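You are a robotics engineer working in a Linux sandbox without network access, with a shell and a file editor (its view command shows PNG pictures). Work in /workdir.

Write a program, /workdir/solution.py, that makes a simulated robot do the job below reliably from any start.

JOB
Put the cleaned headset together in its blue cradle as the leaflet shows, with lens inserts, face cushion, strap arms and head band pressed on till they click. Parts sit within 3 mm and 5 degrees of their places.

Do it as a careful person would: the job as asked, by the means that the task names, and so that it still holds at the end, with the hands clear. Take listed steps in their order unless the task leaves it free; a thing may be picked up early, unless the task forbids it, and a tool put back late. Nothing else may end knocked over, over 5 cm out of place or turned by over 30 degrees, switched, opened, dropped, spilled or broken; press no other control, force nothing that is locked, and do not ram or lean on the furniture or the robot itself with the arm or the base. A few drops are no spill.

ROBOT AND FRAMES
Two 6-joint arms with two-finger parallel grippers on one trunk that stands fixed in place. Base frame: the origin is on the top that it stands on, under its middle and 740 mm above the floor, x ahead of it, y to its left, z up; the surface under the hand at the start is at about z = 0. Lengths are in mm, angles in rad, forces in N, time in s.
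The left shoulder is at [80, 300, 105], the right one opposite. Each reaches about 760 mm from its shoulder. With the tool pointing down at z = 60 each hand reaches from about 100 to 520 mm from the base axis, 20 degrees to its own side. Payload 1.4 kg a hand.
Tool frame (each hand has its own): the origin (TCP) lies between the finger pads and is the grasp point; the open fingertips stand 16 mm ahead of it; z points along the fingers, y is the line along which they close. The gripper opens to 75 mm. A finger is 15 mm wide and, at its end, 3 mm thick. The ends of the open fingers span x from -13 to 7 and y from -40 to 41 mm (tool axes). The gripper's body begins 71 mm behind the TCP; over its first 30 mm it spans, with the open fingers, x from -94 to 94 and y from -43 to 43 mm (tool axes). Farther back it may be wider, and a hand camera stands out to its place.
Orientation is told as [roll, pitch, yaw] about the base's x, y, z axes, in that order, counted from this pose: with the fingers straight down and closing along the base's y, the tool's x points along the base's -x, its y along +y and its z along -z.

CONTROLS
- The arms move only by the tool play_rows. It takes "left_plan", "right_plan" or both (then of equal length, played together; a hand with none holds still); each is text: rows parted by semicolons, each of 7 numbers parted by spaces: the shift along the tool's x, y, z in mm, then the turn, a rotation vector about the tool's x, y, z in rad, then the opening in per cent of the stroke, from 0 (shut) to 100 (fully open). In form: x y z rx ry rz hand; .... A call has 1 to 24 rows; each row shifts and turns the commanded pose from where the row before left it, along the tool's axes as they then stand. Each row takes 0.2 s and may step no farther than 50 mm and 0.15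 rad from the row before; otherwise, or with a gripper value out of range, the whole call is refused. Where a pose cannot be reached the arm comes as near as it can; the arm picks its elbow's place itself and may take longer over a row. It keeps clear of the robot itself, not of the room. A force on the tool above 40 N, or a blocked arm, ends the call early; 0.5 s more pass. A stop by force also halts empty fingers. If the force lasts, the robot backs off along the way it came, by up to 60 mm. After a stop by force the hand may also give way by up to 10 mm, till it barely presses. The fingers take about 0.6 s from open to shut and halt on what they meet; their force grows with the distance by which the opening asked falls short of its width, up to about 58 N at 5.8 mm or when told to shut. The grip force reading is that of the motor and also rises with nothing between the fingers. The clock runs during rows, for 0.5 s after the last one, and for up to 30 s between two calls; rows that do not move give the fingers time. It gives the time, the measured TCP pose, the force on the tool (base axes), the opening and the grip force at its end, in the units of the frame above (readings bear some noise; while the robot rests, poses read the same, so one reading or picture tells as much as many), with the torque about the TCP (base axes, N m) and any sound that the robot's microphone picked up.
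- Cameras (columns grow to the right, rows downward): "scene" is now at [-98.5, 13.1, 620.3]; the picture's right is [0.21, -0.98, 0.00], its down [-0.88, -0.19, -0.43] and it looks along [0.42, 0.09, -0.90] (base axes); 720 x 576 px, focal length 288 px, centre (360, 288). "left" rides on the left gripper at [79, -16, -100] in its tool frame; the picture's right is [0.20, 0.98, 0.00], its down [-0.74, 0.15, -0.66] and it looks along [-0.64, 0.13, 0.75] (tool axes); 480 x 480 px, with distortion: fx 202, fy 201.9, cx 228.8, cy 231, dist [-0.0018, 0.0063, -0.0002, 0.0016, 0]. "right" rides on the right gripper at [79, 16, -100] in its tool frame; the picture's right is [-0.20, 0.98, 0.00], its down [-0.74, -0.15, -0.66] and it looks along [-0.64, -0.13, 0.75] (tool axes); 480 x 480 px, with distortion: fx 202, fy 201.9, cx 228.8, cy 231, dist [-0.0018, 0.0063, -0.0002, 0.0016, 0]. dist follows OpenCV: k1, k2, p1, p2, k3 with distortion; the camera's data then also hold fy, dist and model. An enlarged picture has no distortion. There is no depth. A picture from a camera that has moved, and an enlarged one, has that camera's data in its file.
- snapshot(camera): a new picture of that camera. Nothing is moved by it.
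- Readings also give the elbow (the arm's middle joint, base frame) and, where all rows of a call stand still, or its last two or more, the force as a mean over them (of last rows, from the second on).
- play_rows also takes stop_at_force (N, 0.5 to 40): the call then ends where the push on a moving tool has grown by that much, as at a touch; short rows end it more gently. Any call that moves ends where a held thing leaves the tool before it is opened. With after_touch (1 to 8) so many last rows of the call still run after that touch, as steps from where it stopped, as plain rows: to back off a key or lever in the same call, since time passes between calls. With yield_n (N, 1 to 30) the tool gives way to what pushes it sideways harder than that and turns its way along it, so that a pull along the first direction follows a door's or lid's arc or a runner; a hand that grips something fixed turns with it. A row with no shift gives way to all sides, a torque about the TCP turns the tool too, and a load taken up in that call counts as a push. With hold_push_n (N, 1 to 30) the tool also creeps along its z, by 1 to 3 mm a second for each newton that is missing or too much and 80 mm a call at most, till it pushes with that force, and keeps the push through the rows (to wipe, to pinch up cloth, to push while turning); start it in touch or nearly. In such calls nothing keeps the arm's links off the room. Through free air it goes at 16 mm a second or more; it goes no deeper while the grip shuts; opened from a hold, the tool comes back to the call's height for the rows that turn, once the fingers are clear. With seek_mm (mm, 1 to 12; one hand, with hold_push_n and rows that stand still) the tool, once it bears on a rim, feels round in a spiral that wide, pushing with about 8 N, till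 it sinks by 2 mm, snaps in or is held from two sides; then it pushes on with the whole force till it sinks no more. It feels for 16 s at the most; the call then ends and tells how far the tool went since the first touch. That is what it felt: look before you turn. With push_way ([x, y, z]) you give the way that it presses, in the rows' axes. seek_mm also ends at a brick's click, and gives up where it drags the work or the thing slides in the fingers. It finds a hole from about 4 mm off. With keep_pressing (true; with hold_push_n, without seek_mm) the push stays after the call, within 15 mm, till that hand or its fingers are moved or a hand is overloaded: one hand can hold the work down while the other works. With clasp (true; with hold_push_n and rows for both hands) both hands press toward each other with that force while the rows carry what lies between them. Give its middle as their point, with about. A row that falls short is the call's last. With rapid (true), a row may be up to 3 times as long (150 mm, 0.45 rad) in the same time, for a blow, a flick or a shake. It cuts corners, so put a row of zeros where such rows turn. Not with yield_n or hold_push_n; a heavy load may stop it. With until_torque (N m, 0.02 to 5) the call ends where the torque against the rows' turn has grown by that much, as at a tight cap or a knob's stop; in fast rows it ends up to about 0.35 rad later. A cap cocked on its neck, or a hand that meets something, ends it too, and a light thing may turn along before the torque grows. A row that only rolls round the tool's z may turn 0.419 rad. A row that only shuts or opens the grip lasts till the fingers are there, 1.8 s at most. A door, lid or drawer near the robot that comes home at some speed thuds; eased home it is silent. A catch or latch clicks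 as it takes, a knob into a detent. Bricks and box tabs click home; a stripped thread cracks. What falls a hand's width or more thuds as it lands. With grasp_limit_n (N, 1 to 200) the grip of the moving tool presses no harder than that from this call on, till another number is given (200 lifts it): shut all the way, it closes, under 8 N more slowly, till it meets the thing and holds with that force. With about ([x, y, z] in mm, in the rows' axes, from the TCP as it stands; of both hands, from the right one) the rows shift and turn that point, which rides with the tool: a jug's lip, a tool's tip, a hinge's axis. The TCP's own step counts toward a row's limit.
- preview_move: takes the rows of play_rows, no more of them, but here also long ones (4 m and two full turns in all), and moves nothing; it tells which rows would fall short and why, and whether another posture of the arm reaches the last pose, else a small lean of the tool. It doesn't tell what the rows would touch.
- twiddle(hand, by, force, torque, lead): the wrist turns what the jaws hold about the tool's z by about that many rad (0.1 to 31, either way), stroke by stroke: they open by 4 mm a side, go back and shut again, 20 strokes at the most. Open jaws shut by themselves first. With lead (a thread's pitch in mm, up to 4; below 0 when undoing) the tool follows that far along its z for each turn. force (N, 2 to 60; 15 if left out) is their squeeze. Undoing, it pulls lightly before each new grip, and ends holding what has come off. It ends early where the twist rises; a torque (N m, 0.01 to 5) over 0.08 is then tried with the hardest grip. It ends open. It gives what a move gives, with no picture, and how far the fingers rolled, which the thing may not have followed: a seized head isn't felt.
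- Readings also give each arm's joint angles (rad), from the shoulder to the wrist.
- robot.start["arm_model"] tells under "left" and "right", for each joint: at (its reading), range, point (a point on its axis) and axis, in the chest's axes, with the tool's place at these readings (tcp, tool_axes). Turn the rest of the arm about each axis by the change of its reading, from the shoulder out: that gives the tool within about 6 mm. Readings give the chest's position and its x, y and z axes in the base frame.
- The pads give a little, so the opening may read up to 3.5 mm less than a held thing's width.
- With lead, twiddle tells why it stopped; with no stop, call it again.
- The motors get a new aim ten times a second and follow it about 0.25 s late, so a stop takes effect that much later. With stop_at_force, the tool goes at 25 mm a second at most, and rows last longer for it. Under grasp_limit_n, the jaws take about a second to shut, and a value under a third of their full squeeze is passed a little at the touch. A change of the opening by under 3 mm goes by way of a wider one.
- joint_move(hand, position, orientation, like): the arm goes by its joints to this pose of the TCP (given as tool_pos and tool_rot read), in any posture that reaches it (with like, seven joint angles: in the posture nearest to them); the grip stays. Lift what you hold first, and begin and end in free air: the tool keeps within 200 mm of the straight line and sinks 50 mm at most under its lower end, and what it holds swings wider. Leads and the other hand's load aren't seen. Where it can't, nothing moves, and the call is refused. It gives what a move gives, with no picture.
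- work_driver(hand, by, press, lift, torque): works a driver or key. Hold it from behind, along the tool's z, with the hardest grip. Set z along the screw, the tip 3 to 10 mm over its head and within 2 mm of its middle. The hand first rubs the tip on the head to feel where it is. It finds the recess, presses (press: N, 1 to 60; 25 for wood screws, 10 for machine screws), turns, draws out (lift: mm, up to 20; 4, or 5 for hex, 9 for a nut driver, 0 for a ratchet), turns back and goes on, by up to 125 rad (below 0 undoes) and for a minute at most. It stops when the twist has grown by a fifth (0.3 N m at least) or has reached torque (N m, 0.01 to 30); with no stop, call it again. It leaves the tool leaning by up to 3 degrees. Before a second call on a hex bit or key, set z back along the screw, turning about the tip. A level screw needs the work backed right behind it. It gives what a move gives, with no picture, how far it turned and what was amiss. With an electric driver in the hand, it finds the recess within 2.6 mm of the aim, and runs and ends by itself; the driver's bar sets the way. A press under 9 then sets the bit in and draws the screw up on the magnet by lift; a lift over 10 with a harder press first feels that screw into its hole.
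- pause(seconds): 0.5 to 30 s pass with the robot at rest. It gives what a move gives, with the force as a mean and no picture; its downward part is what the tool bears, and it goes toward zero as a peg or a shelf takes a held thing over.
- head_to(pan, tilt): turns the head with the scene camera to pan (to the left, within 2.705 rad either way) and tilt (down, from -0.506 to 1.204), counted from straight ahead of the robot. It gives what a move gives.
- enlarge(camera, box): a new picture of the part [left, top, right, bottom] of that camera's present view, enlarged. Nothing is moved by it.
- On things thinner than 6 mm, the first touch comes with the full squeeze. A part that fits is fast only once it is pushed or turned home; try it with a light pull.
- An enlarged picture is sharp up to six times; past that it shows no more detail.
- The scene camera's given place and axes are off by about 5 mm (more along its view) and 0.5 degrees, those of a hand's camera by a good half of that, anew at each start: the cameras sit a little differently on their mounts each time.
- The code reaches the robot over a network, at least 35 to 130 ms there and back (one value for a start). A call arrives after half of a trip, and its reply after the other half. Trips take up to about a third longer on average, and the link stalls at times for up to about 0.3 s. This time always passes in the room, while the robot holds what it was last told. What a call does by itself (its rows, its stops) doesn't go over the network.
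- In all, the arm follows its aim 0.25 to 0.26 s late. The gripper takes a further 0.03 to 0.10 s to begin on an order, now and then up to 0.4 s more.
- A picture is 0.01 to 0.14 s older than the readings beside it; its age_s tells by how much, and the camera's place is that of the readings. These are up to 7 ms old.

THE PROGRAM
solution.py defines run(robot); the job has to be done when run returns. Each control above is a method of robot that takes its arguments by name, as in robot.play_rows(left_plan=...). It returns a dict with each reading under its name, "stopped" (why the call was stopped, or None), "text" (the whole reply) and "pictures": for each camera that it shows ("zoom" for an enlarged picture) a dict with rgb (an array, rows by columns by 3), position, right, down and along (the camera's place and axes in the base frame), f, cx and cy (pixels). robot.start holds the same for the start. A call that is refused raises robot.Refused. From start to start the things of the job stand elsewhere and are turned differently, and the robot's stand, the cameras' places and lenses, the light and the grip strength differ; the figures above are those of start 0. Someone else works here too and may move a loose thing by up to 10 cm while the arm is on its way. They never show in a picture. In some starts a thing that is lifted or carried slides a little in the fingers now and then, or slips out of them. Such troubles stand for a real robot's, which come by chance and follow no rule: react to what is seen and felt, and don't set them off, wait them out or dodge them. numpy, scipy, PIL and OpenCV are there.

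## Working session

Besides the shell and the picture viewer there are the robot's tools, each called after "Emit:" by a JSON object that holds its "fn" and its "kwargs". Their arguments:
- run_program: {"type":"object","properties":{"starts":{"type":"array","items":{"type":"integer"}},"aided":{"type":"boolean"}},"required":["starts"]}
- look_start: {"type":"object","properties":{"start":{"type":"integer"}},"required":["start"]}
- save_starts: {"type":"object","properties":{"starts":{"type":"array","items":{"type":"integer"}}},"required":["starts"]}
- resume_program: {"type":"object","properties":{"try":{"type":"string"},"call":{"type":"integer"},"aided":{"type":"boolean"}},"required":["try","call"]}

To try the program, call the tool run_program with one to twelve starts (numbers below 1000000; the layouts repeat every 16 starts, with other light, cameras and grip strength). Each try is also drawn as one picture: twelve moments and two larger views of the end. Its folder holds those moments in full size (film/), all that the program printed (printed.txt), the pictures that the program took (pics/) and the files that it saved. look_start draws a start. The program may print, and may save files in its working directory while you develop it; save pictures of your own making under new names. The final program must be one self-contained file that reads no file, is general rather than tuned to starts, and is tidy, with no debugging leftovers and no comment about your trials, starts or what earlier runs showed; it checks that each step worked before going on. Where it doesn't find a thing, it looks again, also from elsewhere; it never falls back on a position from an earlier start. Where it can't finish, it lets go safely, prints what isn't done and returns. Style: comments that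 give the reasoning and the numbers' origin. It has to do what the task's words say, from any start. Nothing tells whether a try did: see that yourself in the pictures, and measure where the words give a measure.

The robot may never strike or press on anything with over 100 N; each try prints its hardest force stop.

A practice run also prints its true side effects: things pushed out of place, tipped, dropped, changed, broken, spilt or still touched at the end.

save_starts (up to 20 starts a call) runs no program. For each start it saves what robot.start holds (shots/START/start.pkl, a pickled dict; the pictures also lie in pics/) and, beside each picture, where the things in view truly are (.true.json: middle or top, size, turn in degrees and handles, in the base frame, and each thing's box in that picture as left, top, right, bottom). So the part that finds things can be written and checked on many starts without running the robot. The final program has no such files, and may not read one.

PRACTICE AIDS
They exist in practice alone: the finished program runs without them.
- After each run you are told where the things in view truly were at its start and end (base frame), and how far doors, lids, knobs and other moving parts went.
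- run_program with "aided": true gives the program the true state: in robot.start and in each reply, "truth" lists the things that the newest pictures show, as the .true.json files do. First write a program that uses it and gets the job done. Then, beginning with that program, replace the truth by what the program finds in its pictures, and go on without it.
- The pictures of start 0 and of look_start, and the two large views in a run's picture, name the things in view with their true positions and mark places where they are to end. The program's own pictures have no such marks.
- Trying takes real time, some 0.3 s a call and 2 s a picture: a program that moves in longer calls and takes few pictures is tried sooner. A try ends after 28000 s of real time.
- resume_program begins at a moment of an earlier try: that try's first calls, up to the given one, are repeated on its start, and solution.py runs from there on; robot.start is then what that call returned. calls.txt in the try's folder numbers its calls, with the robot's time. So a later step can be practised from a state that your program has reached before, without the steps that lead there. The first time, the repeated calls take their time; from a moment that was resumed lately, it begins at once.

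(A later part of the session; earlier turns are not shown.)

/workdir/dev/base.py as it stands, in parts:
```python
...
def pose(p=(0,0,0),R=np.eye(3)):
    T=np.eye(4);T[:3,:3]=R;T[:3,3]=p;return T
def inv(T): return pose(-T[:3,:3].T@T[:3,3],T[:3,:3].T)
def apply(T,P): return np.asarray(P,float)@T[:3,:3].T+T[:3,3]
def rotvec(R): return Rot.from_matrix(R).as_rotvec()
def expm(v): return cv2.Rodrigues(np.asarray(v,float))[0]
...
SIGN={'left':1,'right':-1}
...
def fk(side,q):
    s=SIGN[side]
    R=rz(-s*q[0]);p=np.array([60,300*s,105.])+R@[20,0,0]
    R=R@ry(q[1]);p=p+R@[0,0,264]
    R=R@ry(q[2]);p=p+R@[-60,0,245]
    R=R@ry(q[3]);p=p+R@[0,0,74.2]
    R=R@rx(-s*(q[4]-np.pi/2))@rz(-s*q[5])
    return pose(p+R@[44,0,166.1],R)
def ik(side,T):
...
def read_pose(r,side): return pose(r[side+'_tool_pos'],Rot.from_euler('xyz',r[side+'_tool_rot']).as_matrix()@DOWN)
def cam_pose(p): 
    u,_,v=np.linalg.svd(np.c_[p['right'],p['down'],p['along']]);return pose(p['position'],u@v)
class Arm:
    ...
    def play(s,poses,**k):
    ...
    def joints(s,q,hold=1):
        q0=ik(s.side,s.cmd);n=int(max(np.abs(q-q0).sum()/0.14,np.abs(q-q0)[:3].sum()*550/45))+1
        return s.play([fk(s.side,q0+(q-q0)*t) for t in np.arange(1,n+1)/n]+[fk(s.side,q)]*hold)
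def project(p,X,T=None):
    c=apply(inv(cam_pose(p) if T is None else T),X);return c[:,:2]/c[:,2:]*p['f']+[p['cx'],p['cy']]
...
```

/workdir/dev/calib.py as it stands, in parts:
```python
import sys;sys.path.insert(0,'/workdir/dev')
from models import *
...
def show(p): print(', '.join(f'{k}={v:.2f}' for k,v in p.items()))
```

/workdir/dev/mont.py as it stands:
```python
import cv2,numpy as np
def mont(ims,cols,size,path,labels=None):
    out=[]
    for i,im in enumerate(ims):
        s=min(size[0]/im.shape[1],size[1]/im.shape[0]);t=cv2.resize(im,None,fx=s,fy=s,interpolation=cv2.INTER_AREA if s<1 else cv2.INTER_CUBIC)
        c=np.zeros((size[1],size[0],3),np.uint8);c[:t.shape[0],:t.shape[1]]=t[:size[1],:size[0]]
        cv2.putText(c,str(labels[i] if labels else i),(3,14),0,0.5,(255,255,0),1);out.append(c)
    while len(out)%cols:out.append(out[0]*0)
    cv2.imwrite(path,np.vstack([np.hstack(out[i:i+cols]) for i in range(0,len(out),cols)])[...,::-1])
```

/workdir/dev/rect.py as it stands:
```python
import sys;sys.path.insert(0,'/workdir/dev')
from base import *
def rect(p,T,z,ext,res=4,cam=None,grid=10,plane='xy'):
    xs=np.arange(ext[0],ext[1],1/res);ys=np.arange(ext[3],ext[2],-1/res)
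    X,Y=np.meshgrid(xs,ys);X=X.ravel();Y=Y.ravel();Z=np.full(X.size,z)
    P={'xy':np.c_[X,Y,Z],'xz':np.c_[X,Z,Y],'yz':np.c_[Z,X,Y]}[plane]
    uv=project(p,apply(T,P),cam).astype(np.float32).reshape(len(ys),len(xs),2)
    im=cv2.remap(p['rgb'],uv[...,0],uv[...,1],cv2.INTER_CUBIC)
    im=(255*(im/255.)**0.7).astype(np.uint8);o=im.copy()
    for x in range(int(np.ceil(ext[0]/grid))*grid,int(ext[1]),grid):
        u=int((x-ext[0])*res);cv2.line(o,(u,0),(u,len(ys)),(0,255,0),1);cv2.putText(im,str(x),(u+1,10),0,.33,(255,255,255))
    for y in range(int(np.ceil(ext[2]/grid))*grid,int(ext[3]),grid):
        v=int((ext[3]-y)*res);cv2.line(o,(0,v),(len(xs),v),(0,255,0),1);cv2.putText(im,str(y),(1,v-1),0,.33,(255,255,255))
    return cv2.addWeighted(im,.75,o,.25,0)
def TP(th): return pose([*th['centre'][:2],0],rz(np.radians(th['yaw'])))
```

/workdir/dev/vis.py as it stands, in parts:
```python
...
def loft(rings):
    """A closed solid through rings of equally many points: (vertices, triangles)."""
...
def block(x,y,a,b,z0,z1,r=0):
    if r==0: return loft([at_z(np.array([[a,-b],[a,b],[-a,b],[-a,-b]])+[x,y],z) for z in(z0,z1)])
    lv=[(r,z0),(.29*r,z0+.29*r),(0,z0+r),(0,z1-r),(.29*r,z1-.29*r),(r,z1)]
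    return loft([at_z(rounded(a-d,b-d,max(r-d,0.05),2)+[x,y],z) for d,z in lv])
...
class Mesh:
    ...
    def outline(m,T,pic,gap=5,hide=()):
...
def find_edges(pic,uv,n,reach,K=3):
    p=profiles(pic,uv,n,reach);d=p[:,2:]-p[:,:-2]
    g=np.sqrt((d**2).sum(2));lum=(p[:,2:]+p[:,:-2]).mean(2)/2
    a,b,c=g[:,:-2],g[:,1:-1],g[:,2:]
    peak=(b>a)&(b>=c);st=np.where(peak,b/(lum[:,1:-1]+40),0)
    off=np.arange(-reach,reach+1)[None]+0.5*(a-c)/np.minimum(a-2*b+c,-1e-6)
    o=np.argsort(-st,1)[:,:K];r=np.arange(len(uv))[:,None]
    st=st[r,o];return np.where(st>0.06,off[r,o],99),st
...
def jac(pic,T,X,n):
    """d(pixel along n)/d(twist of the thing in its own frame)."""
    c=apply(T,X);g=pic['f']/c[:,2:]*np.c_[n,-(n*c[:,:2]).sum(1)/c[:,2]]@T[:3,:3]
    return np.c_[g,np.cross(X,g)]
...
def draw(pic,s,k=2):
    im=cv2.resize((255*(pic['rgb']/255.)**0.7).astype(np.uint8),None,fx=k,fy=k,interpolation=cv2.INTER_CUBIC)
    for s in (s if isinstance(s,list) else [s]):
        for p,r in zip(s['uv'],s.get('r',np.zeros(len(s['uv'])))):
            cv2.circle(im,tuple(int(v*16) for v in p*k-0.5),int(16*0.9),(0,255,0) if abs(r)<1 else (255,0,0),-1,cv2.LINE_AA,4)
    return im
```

View /workdir/pics/a.png

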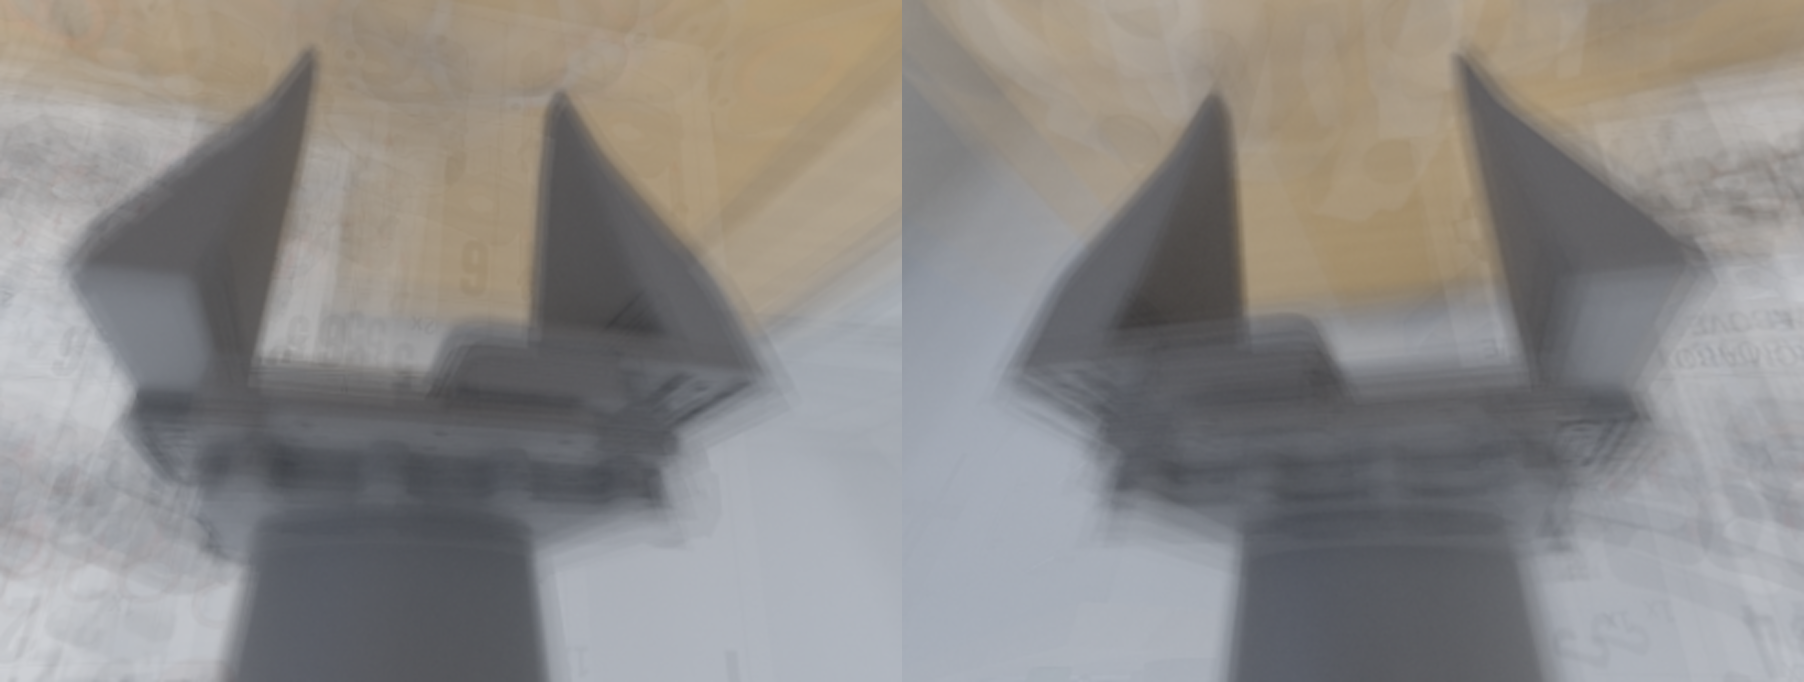

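```bash
cd /workdir; cat > dev/collect2.py <<'EOF'
def run(robot):
    rng=np.random.default_rng(1)
    arms={s:Arm(robot,s) for s in SIGN};shots=[]
    def keep(r,kind,name,side=None):
        p=list(r['pictures'].values())[0]
        shots.append(dict(pic=p,kind=kind,name=name,read={k:v for k,v in arms[side].last.items() if k!='pictures'}))
    sp=robot.start['pictures']['scene']
    def box(uv,m,W,H):
        lo=uv.min(0)-m;hi=uv.max(0)+m
        return [int(max(0,lo[0])),int(max(0,lo[1])),int(min(W,hi[0])),int(min(H,hi[1]))]
    for side,a in arms.items():
        a.joints(np.array([0.,-0.2,1.9,1.3,np.pi/2,0]))
        for op in(100,66,33,0):
            a.open=op;a.play([a.cmd]*4)
            keep(robot.enlarge(camera=side,box=[40,100,420,480]),side,'own',side)
            keep(robot.enlarge(camera=side,box=[140,160,320,340]),side,'own',side)
    a=arms['left'];a.open=100
    for roll in(0,0.8,1.57,-1.57,-0.8):
        a.joints(np.array([1.1,-0.4,2.3,0.15,np.pi/2,roll]),4)
        keep(robot.enlarge(camera='scene',box=box(project(sp,apply(a.T,[[0,0,-60]])),85,720,576)),'scene','gripper','left')
    a.joints(np.array([0.3,0.1,1.6,1.35,np.pi/2,0]),4)
    q=ik('left',a.cmd);n0=len(a.log)
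    for i in range(60):
        q2=q+rng.normal(size=6)*np.array([.012,.012,.012,.025,.025,.025])
        a.play([fk('left',q2)]*4)
    pickle.dump(dict(shots=shots,logs=a.log[n0:],start=robot.start),open('data.pkl','wb'))
EOF
cat dev/base.py dev/collect2.py > solution.py
```

```text
(no output)
```

Emit:
{"fn": "run_program", "kwargs": {"starts": [1]}}

```text
start 1: the program ran to its end; ended at 132 s after 100 calls; force stops 0; side effects: none; picture: runs/006_start1/film.png
truly, at the start (base frame, mm): spacer frame middle [411.0, 316.0, 5.0], turned 29.0 degrees; lens insert middle [162.0, 84.0, 7.0], turned -31.0 degrees; strap arm middle [229.0, -105.0, 68.0], turned -96.0 degrees; lens insert middle [453.0, 78.0, 7.0], turned -104.0 degrees; strap arm middle [223.0, -161.0, 68.0], turned -96.0 degrees; face cushion middle [363.0, -153.0, 16.0], turned 176.0 degrees; head band middle [365.0, -351.0, 46.0], turned -16.0 degrees; slotted block middle [226.0, -133.0, 15.0], turned -96.0 degrees; headset visor middle [310.0, 50.0, 39.0], turned -90.0 degrees; leaflet middle [619.0, 50.0, 133.0], turned -90.0 degrees
truly, at the end (base frame, mm): spacer frame middle [411.0, 316.0, 5.0], turned 29.0 degrees; lens insert middle [162.0, 84.0, 7.0], turned -31.0 degrees; strap arm middle [229.0, -105.0, 68.0], turned -96.0 degrees; lens insert middle [453.0, 78.0, 7.0], turned -104.0 degrees; strap arm middle [223.0, -161.0, 68.0], turned -96.0 degrees; face cushion middle [363.0, -153.0, 16.0], turned 176.0 degrees; head band middle [365.0, -351.0, 46.0], turned -16.0 degrees; headset visor middle [310.0, 50.0, 39.0], turned -90.0 degrees; slotted block middle [226.0, -133.0, 15.0], turned -96.0 degrees; leaflet middle [619.0, 50.0, 133.0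], turned -90.0 degrees
```

```bash
cd /workdir; cat > /tmp/t.py <<'EOF'
import sys,glob;sys.path.insert(0,'/workdir/dev')
from calib import *
D=pickle.load(open(sorted(glob.glob('runs/*_start1/data.pkl'))[-1],'rb'))
S=D['shots'];g=lambda im:(255*(im/255.)**0.6).astype(np.uint8)
mont([g(s['pic']['rgb']) for s in S[16:21]+[S[5]]],3,(640,520),'pics/a.png')
import matplotlib;matplotlib.use('Agg');import matplotlib.pyplot as plt
qc=np.array([ik('left',c) for c,r in D['logs']]);q=np.array([ik('left',read_pose(r,'left')) for c,r in D['logs']])
f,ax=plt.subplots(2,3,figsize=(13,6))
for j in range(6):
    a=ax.flat[j];a.plot(qc[1:,j]-q[:-1,j],q[1:,j]-q[:-1,j],'.');a.grid();a.set_title(str(j))
plt.tight_layout();plt.savefig('pics/b.png',dpi=90)
EOF
python3 /tmp/t.py
```

```text
Traceback (most recent call last):
  File "/tmp/t.py", line 6, in <module>
    import matplotlib;matplotlib.use('Agg');import matplotlib.pyplot as plt
    ^^^^^^^^^^^^^^^^^
ModuleNotFoundError: No module named 'matplotlib'
```

View /workdir/pics/a.png

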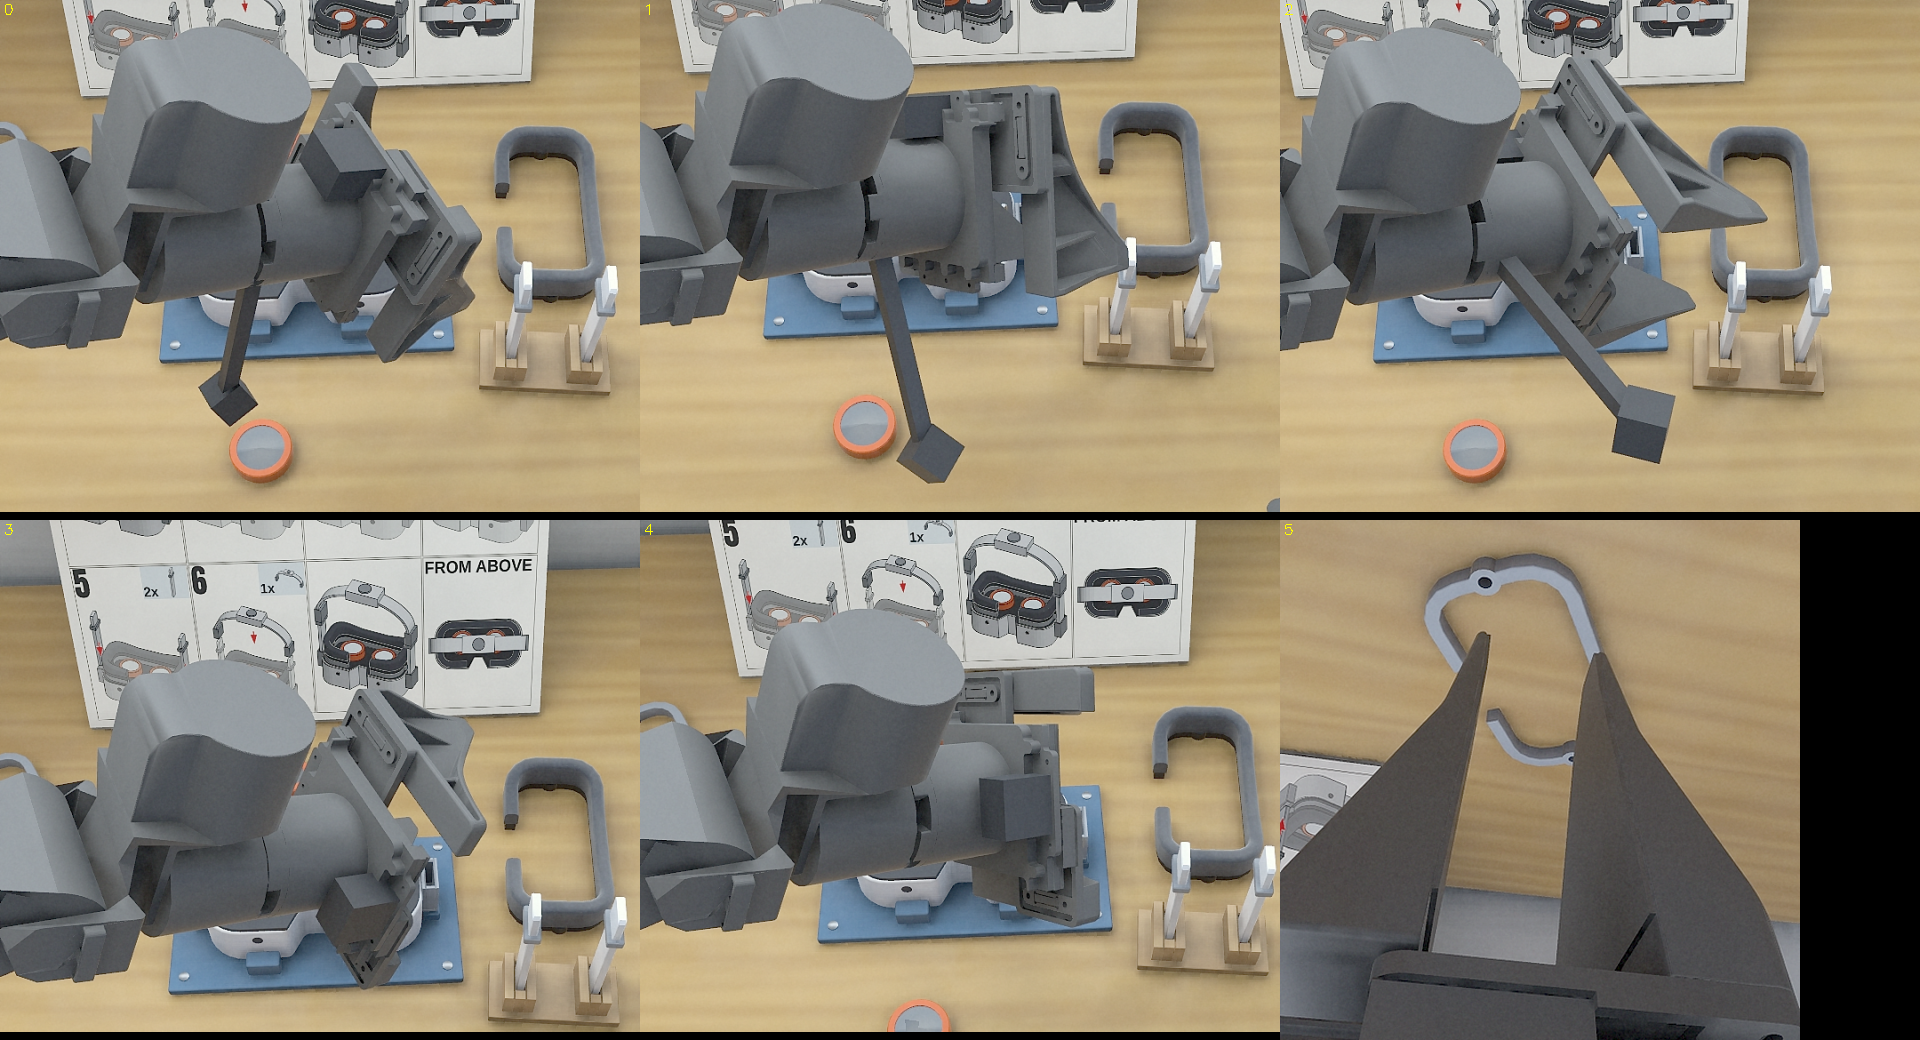

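```bash
cd /workdir; cat > /tmp/t.py <<'EOF'
import sys,glob;sys.path.insert(0,'/workdir/dev')
from calib import *
D=pickle.load(open('runs/006_start1/data.pkl','rb'))
S=D['shots']
qc=np.array([ik('left',c) for c,r in D['logs']]);q=np.array([ik('left',read_pose(r,'left')) for c,r in D['logs']])
for j in range(6):
    u=qc[1:,j]-q[:-1,j];d=q[1:,j]-q[:-1,j];o=np.argsort(u)[::3]
    print(j,' '.join(f'{1000*u[i]:.0f}:{1000*d[i]:.0f}' for i in o))
T=lambda i:read_pose(S[i]['read'],'left')
ims=[rect(S[17]['pic'],T(17),-50,(-110,40,-120,30),3.5,plane='xz'),rect(S[17]['pic'],T(17),50,(-110,40,-120,30),3.5,plane='xz'),rect(S[18]['pic'],T(18),8,(-75,75,-120,30),3.5,plane='yz'),
rect(S[0]['pic'],read_pose(D['logs'][0][1],'left')*0+read_pose(S[0]['read'],'left'),37.5,(-110,40,-120,30),3.5,plane='xz'),rect(S[0]['pic'],T(0),8,(-75,75,-120,30),3.5,plane='yz'),rect(S[19]['pic'],T(19),-50,(-110,40,-120,30),3.5,plane='xz')]
mont(ims,3,(525,525),'pics/a.png')
EOF
python3 /tmp/t.py
```

```text
0 -30:-20 -26:-16 -21:-16 -16:-7 -15:-7 -11:-4 -9:-4 -6:-1 -4:-6 -2:-0 -1:1 0:4 1:-0 2:1 6:6 7:7 11:6 15:6 18:16 23:22
1 -30:-15 -12:-1 -9:-0 -4:-1 -2:0 0:1 2:-1 4:-0 5:3 6:2 7:-1 8:1 10:-0 10:0 12:0 13:1 13:3 17:4 19:1 22:1
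2 -42:-8 -38:-4 -32:-2 -29:-1 -26:1 -24:-2 -22:-3 -21:-1 -17:-2 -15:-1 -13:1 -9:1 -8:1 -6:1 -5:0 -3:0 -0:3 4:2 7:-0 13:1
3 -61:-46 -40:-16 -36:-17 -29:-12 -26:-5 -17:-0 -11:-1 -9:0 -3:0 1:-1 3:-2 8:-1 9:-1 14:1 18:3 19:2 24:4 31:-1 43:10 84:54
4 -54:-33 -49:-26 -37:-16 -35:-13 -27:-8 -26:-5 -24:-5 -21:-1 -18:-2 -11:-2 -5:1 -2:1 1:2 4:2 10:1 18:3 22:4 29:13 39:21 54:35
5 -55:-36 -46:-35 -33:-16 -29:-10 -23:-2 -18:-2 -15:-3 -12:1 -8:1 -5:-3 -3:1 -1:1 5:1 7:-3 14:4 20:5 25:10 32:16 40:32 49:32
```

View /workdir/pics/a.png

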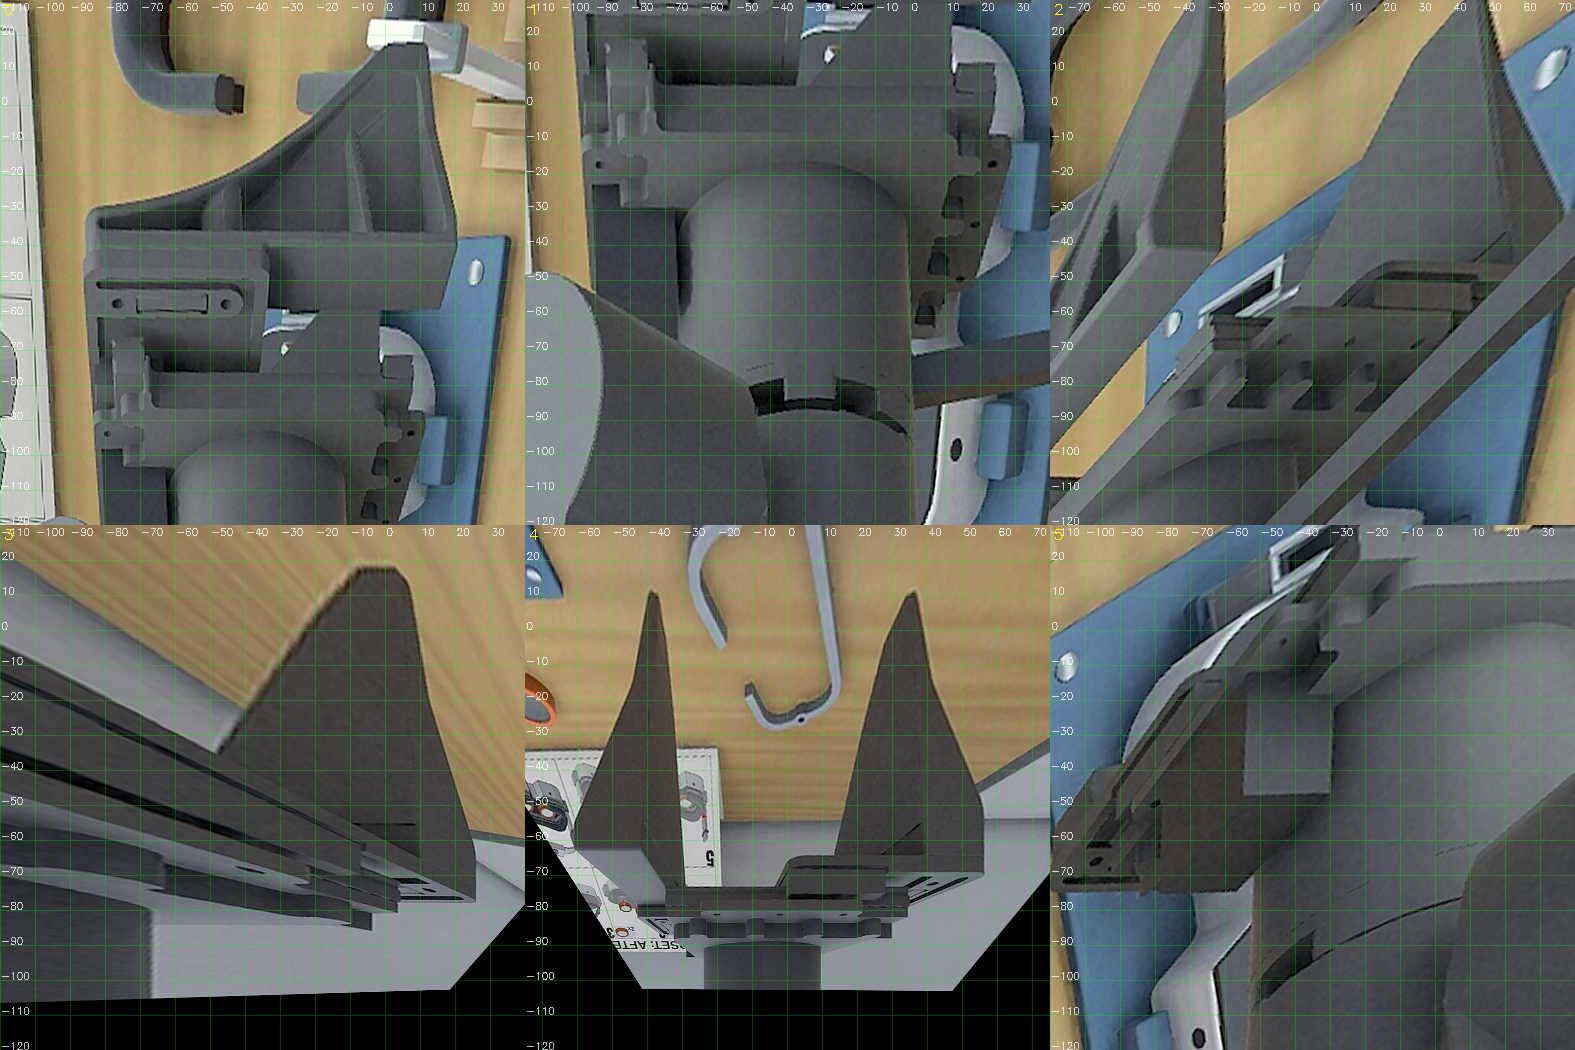

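```bash
cd /workdir; cat > /tmp/t.py <<'EOF'
import sys,glob;sys.path.insert(0,'/workdir/dev')
from calib import *
def lever(side,q):
    T=fk(side,q);a=q[1];b=q[1]+q[2]-np.arctan2(60,245);c=q[1]+q[2]+q[3]
    return np.sin(a),np.sin(b),np.sin(c)
for run in('004_start1','005_start11','005_start4'):
  D=pickle.load(open(f'runs/{run}/data.pkl','rb'))
  for side in SIGN:
    L=[]
    for c,r in D['logs'][side]:
        if 'short' in r['text'] or r['stopped']:break
        L.append((ik(side,c),ik(side,read_pose(r,side))))
    if len(L)<20:continue
    qc=np.array([l[0] for l in L]);q=np.array([l[1] for l in L]);dq=np.diff(q,axis=0);e=(qc-q)[1:]
    out=[]
    for j in range(6):
        for sg in(1,-1):
            k=sg*dq[:,j]>0.03;out.append('%5.1f±%3.1f'%(1000*np.median(e[k,j]),1000*e[k,j].std()) if k.sum()>1 else '   --    ')
    print(run[-7:],side[0],' | '.join(out[i]+' '+out[i+1] for i in range(0,12,2)))
    if run=='005_start11' and side=='right':
        for j in(1,2):
            print(' '.join(f'{np.sign(dq[i,j]):+.0f},{q[i+1,1]:.1f}:{1000*e[i,j]:.0f}' for i in sorted(range(len(dq)),key=lambda i:(np.sign(dq[i,j]),q[i+1,1])) if abs(dq[i,j])>0.05))
EOF
python3 /tmp/t.py
```

```text
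_start1 r   5.7±3.8  -5.8±3.5 |  19.3±5.1 -13.3±7.1 |  17.5±10.6 -21.7±8.8 |  10.6±8.4 -25.1±7.5 |  24.8±2.4 -22.7±3.6 |  25.8±5.1 -23.9±15.0
start11 l   2.6±3.4  -7.1±3.4 |  21.0±8.1 -14.3±7.0 |  17.2±6.1 -18.3±9.5 |  14.2±7.5 -24.4±8.9 |  24.2±4.2 -28.0±3.2 |  23.6±6.9 -25.6±7.3
start11 r   2.6±4.1  -8.6±3.5 |  15.0±12.5 -10.3±6.7 |  21.4±4.5 -17.2±12.4 |  13.6±7.5 -29.7±5.7 |  20.7±11.9 -25.0±4.0 |  27.6±18.1 -28.8±15.5
-1,-0.8:-7 -1,-0.8:-5 -1,-0.7:-1 -1,-0.7:-11 -1,-0.7:4 -1,-0.6:-10 -1,-0.6:-4 -1,-0.5:-19 -1,-0.5:-9 -1,-0.4:-2 -1,-0.4:-6 -1,-0.4:-9 -1,-0.3:-17 -1,-0.3:-21 -1,-0.3:-13 -1,-0.3:-14 -1,-0.1:-20 -1,-0.0:-17 -1,-0.0:-10 +1,-0.0:14 +1,0.1:30 +1,0.1:24 +1,0.1:23 +1,0.1:22 +1,0.1:21 +1,0.1:20 +1,0.1:19 +1,0.1:17 +1,0.1:16 +1,0.1:15 +1,0.1:15 +1,0.1:15 +1,0.1:14 +1,0.1:14 +1,0.1:11 +1,0.1:11 +1,0.1:11 +1,0.1:7
-1,-0.0:-14 -1,0.1:-34 -1,0.1:-23 -1,0.1:-25 -1,0.1:-33 -1,0.1:-28 -1,0.1:-19 -1,0.1:-15 -1,0.1:-23 -1,0.1:-29 -1,0.1:-24 -1,0.1:-16 -1,0.1:-22 -1,0.1:-12 -1,0.1:-14 -1,0.1:-14 -1,0.1:-13 -1,0.1:-12 -1,0.1:-20 -1,0.1:-12 -1,0.1:-8 -1,0.1:-19 -1,0.1:-20 +1,-0.8:22 +1,-0.8:20 +1,-0.7:15 +1,-0.7:22 +1,-0.7:20 +1,-0.6:21 +1,-0.6:21 +1,-0.5:34 +1,-0.5:20 +1,-0.4:13 +1,-0.4:23 +1,-0.4:20 +1,-0.3:19 +1,-0.3:27 +1,-0.3:22 +1,-0.3:23 +1,-0.1:24 +1,-0.0:17 +1,-0.0:18 +1,0.1:29 +1,0.1:19 +1,0.1:19 +1,0.1:29
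_start4 l   0.9±7.9  -8.9±7.7 |   9.9±10.9 -38.6±16.6 |  22.0±18.5  -5.5±22.9 |   3.1±20.9 -34.2±17.5 |  26.4±26.3 -46.0±22.3 |  29.5±7.8 -22.5±15.2
```

```bash
cd /workdir; cat > /tmp/t.py <<'EOF'
import sys,glob;sys.path.insert(0,'/workdir/dev')
from calib import *
def jacob(side,q):
    T=fk(side,q);J=[]
    for j in range(6):
        d=np.zeros(6);d[j]=1e-5;U=fk(side,q+d);J.append(np.r_[(U[:3,3]-T[:3,3])/1000,rotvec(U[:3,:3]@T[:3,:3].T)]/1e-5)
    return np.array(J).T
for logs,side in((pickle.load(open('runs/006_start1/data.pkl','rb'))['logs'],'left'),(pickle.load(open('runs/004_start1/data.pkl','rb'))['logs']['right'],'right')):
  E=[];Tq=[]
  for c,r in logs:
    q=ik(side,read_pose(r,side));E.append(ik(side,c)-q)
    Tq.append(jacob(side,q).T@np.r_[r.get(side+'_mean force',r[side+'_force']),r[side+'_moment']])
  E=np.array(E);Tq=np.array(Tq)
  for j in range(6):
    A=np.c_[E[:,j],np.ones(len(E))];x=np.linalg.lstsq(A,Tq[:,j],rcond=None)[0]
    print(j,'kp %.1f  offset %.1f mrad  resid %.1f mrad'%(-x[0],-1000*x[1]/x[0],1000*np.std(A@x-Tq[:,j])/abs(x[0])))
EOF
python3 /tmp/t.py
```

```text
0 kp 34.0  offset -1.9 mrad  resid 3.5 mrad
1 kp -6.3  offset -39.9 mrad  resid 70.8 mrad
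2 kp 70.4  offset -2.4 mrad  resid 9.0 mrad
3 kp 4.9  offset 96.0 mrad  resid 130.1 mrad
4 kp 4.0  offset -3.0 mrad  resid 33.9 mrad
5 kp 6.6  offset 0.0 mrad  resid 7.0 mrad
0 kp 61.3  offset 2.0 mrad  resid 13.2 mrad
1 kp -34.6  offset 0.3 mrad  resid 12.5 mrad
2 kp 82.3  offset 2.9 mrad  resid 13.8 mrad
3 kp 49.3  offset -3.4 mrad  resid 20.8 mrad
4 kp -0.4  offset 60.4 mrad  resid 462.8 mrad
5 kp 1.0  offset 5.3 mrad  resid 204.6 mrad
```

```bash
cd /workdir
cat >> dev/models.py <<'EOF'
FIN=dict(xa0=-11,xb0=0,t0=2,z0=16,xa1=-14.5,xb1=3,t1=3,z1=13,xa2=-35,xb2=8,t2=8,z2=-15,xa3=-58,xb3=12,t3=22,z3=-48,u0=2,u1=3,u2=7,u3=18,y0=0)
def fingers(p,width):
    g=type('P',(),p);S=[]
    for s in(-1,1):
        rings=[[[p[f'xa{i}'],0,p[f'z{i}']],[p[f'xb{i}'],0,p[f'z{i}']],[p[f'xb{i}'],p[f't{i}'],p[f'z{i}']],[p[f'xa{i}'],p[f'u{i}'],p[f'z{i}']]] for i in range(4)]
        S.append((*loft((np.array(rings)+[0,width/2+g.y0,0])*[1,s,1]),1))
    S.append((*block(-40,0,52,80,-75,-47),0))
    return Mesh(S)
EOF
cat > /tmp/t.py <<'EOF'
import sys,glob;sys.path.insert(0,'/workdir/dev')
from calib import *
D=pickle.load(open('runs/006_start1/data.pkl','rb'))
def undist(p):
    K=np.array([[p['f'],0,p['cx']-.5],[0,p['fy'],p['cy']-.5],[0,0,1]]);K2=K.copy();K2[1,1]=p['f']
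    return {**p,'rgb':cv2.undistort(p['rgb'],K,np.array(p['dist']),None,K2)}
groups=[]
for side in SIGN:
    S=[s for s in D['shots'][:16] if s['kind']==side]
    groups.append([inv(cam_pose(S[0]['pic']))@read_pose(S[0]['read'],side),[(s['pic'],s['read'][side+'_width']) for s in S]])
    print([s['read'][side+'_width'] for s in S])
    for s in range(16):
        st=pickle.load(open(f'shots/{s}/start.pkl','rb'));groups.append([inv(cam_pose(st['pictures'][side]))@read_pose(st,side),[(undist(st['pictures'][side]),st[side+'_width'])]])
for g in groups:g.append(np.zeros(6))
p=dict(FIN);free=[k for k in p if k not in('z0','z1','z3','y0')]
# mount error as a twist about the camera
for it,(reach,sig) in enumerate([(12,6)]*3+[(8,3)]*4+[(5,1.5)]*4+[(3,.8)]*5):
    A=np.eye(len(free))*0.3;b=np.zeros(len(free));blocks=[];qs=[]
    for T0,pics,x in groups:
        T=pose(x[:3],expm(x[3:]))@T0;Js=[];Gs=[];rs=[];ws=[]
        for pic,wd in pics:
            m=fingers(p,wd);s=m.outline(T,pic,3);off,st=find_edges(pic,s['uv'],s['n'],reach)
            w=(st/(st+0.3))**2/(1+(off/sig)**2)**2;bb=w.argmax(1);j=np.arange(len(bb));r=off[j,bb];w=w[j,bb]
            J=jac(pic,T,s['X'],s['n']);E=m.E[s['edge']];t=s['t'][:,None]
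            G=np.array([((((W-m.V)[E[:,0]]*(1-t)+(W-m.V)[E[:,1]]*t)/0.01)*J[:,:3]).sum(1) for W in [fingers({**p,k:p[k]+.01},wd).V for k in free]]).T
            gc=J[:,:3]@T[:3,:3].T;Js.append(np.c_[gc,np.cross(apply(T,s['X']),gc)]);Gs.append(G);rs.append(r);ws.append(w)
        J,G,r,w=np.vstack(Js),np.vstack(Gs),np.concatenate(rs),np.concatenate(ws);qs.append((abs(r)<1).mean())
        L=np.diag([1/2.]*3+[1/.004]*3)**2*4;H=np.linalg.inv((J.T*w)@J+L);C=(J.T*w)@G;g=(J.T*w)@r-L@x
        A+=(G.T*w)@G-C.T@H@C;b+=(G.T*w)@r-C.T@H@g;blocks.append((H,C,g))
    d=np.linalg.solve(A,b)
    for k,v in zip(free,d):p[k]+=float(v)
    for gr,(H,C,g) in zip(groups,blocks):gr[2]=gr[2]+H@(g-C@d)
show(p);X=np.array([g[2] for g in groups]);print(X.mean(0),X.std(0)*[1,1,1,57,57,57],np.round(qs,2));print(X[[0,2,17,19]])
ims=[]
for gi,k in((0,0),(0,5),(17,3),(17,7)):
    T0,pics,x=groups[gi];pic,wd=pics[k];s=fingers(p,wd).outline(pose(x[:3],expm(x[3:]))@T0,pic,4);s['r']=np.abs(find_edges(pic,s['uv'],s['n'],3)[0]).min(1);ims.append(draw(pic,s))
mont(ims,4,(480,480),'pics/a.png')
EOF
python3 /tmp/t.py
```

```text
[74.9, 74.9, 50.0, 50.0, 24.8, 24.8, 0.0, 0.0]
[74.9, 74.9, 50.0, 50.0, 24.8, 24.8, 0.0, 0.0]
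xa0=-0.44, xb0=1.16, t0=1.57, z0=16.00, xa1=-8.05, xb1=6.96, t1=2.12, z1=13.00, xa2=-27.20, xb2=5.87, t2=7.57, z2=-12.13, xa3=-55.97, xb3=6.29, t3=22.18, z3=-48.00, u0=1.94, u1=1.99, u2=6.52, u3=17.79, y0=0.00
[-0.01  0.    0.12  0.    0.    0.  ] [1.79 1.75 1.41 0.04 0.05 0.04] [0.71 1.   1.   0.89 0.99 0.99 0.97 0.99 0.89 0.95 1.   1.   0.98 0.96 0.93 1.   0.97 0.69 0.9  0.94 1.   0.96 0.83 1.   1.   0.64 0.51 0.52 0.96 0.98 0.93 0.93 1.   1.  ]
[[-0.77  0.22  1.71  0.   -0.    0.  ]
 [-0.78  0.18  0.95 -0.   -0.    0.  ]
 [-3.33 -1.28  3.65  0.   -0.   -0.  ]
 [-2.94 -0.32  1.59  0.   -0.    0.  ]]
```

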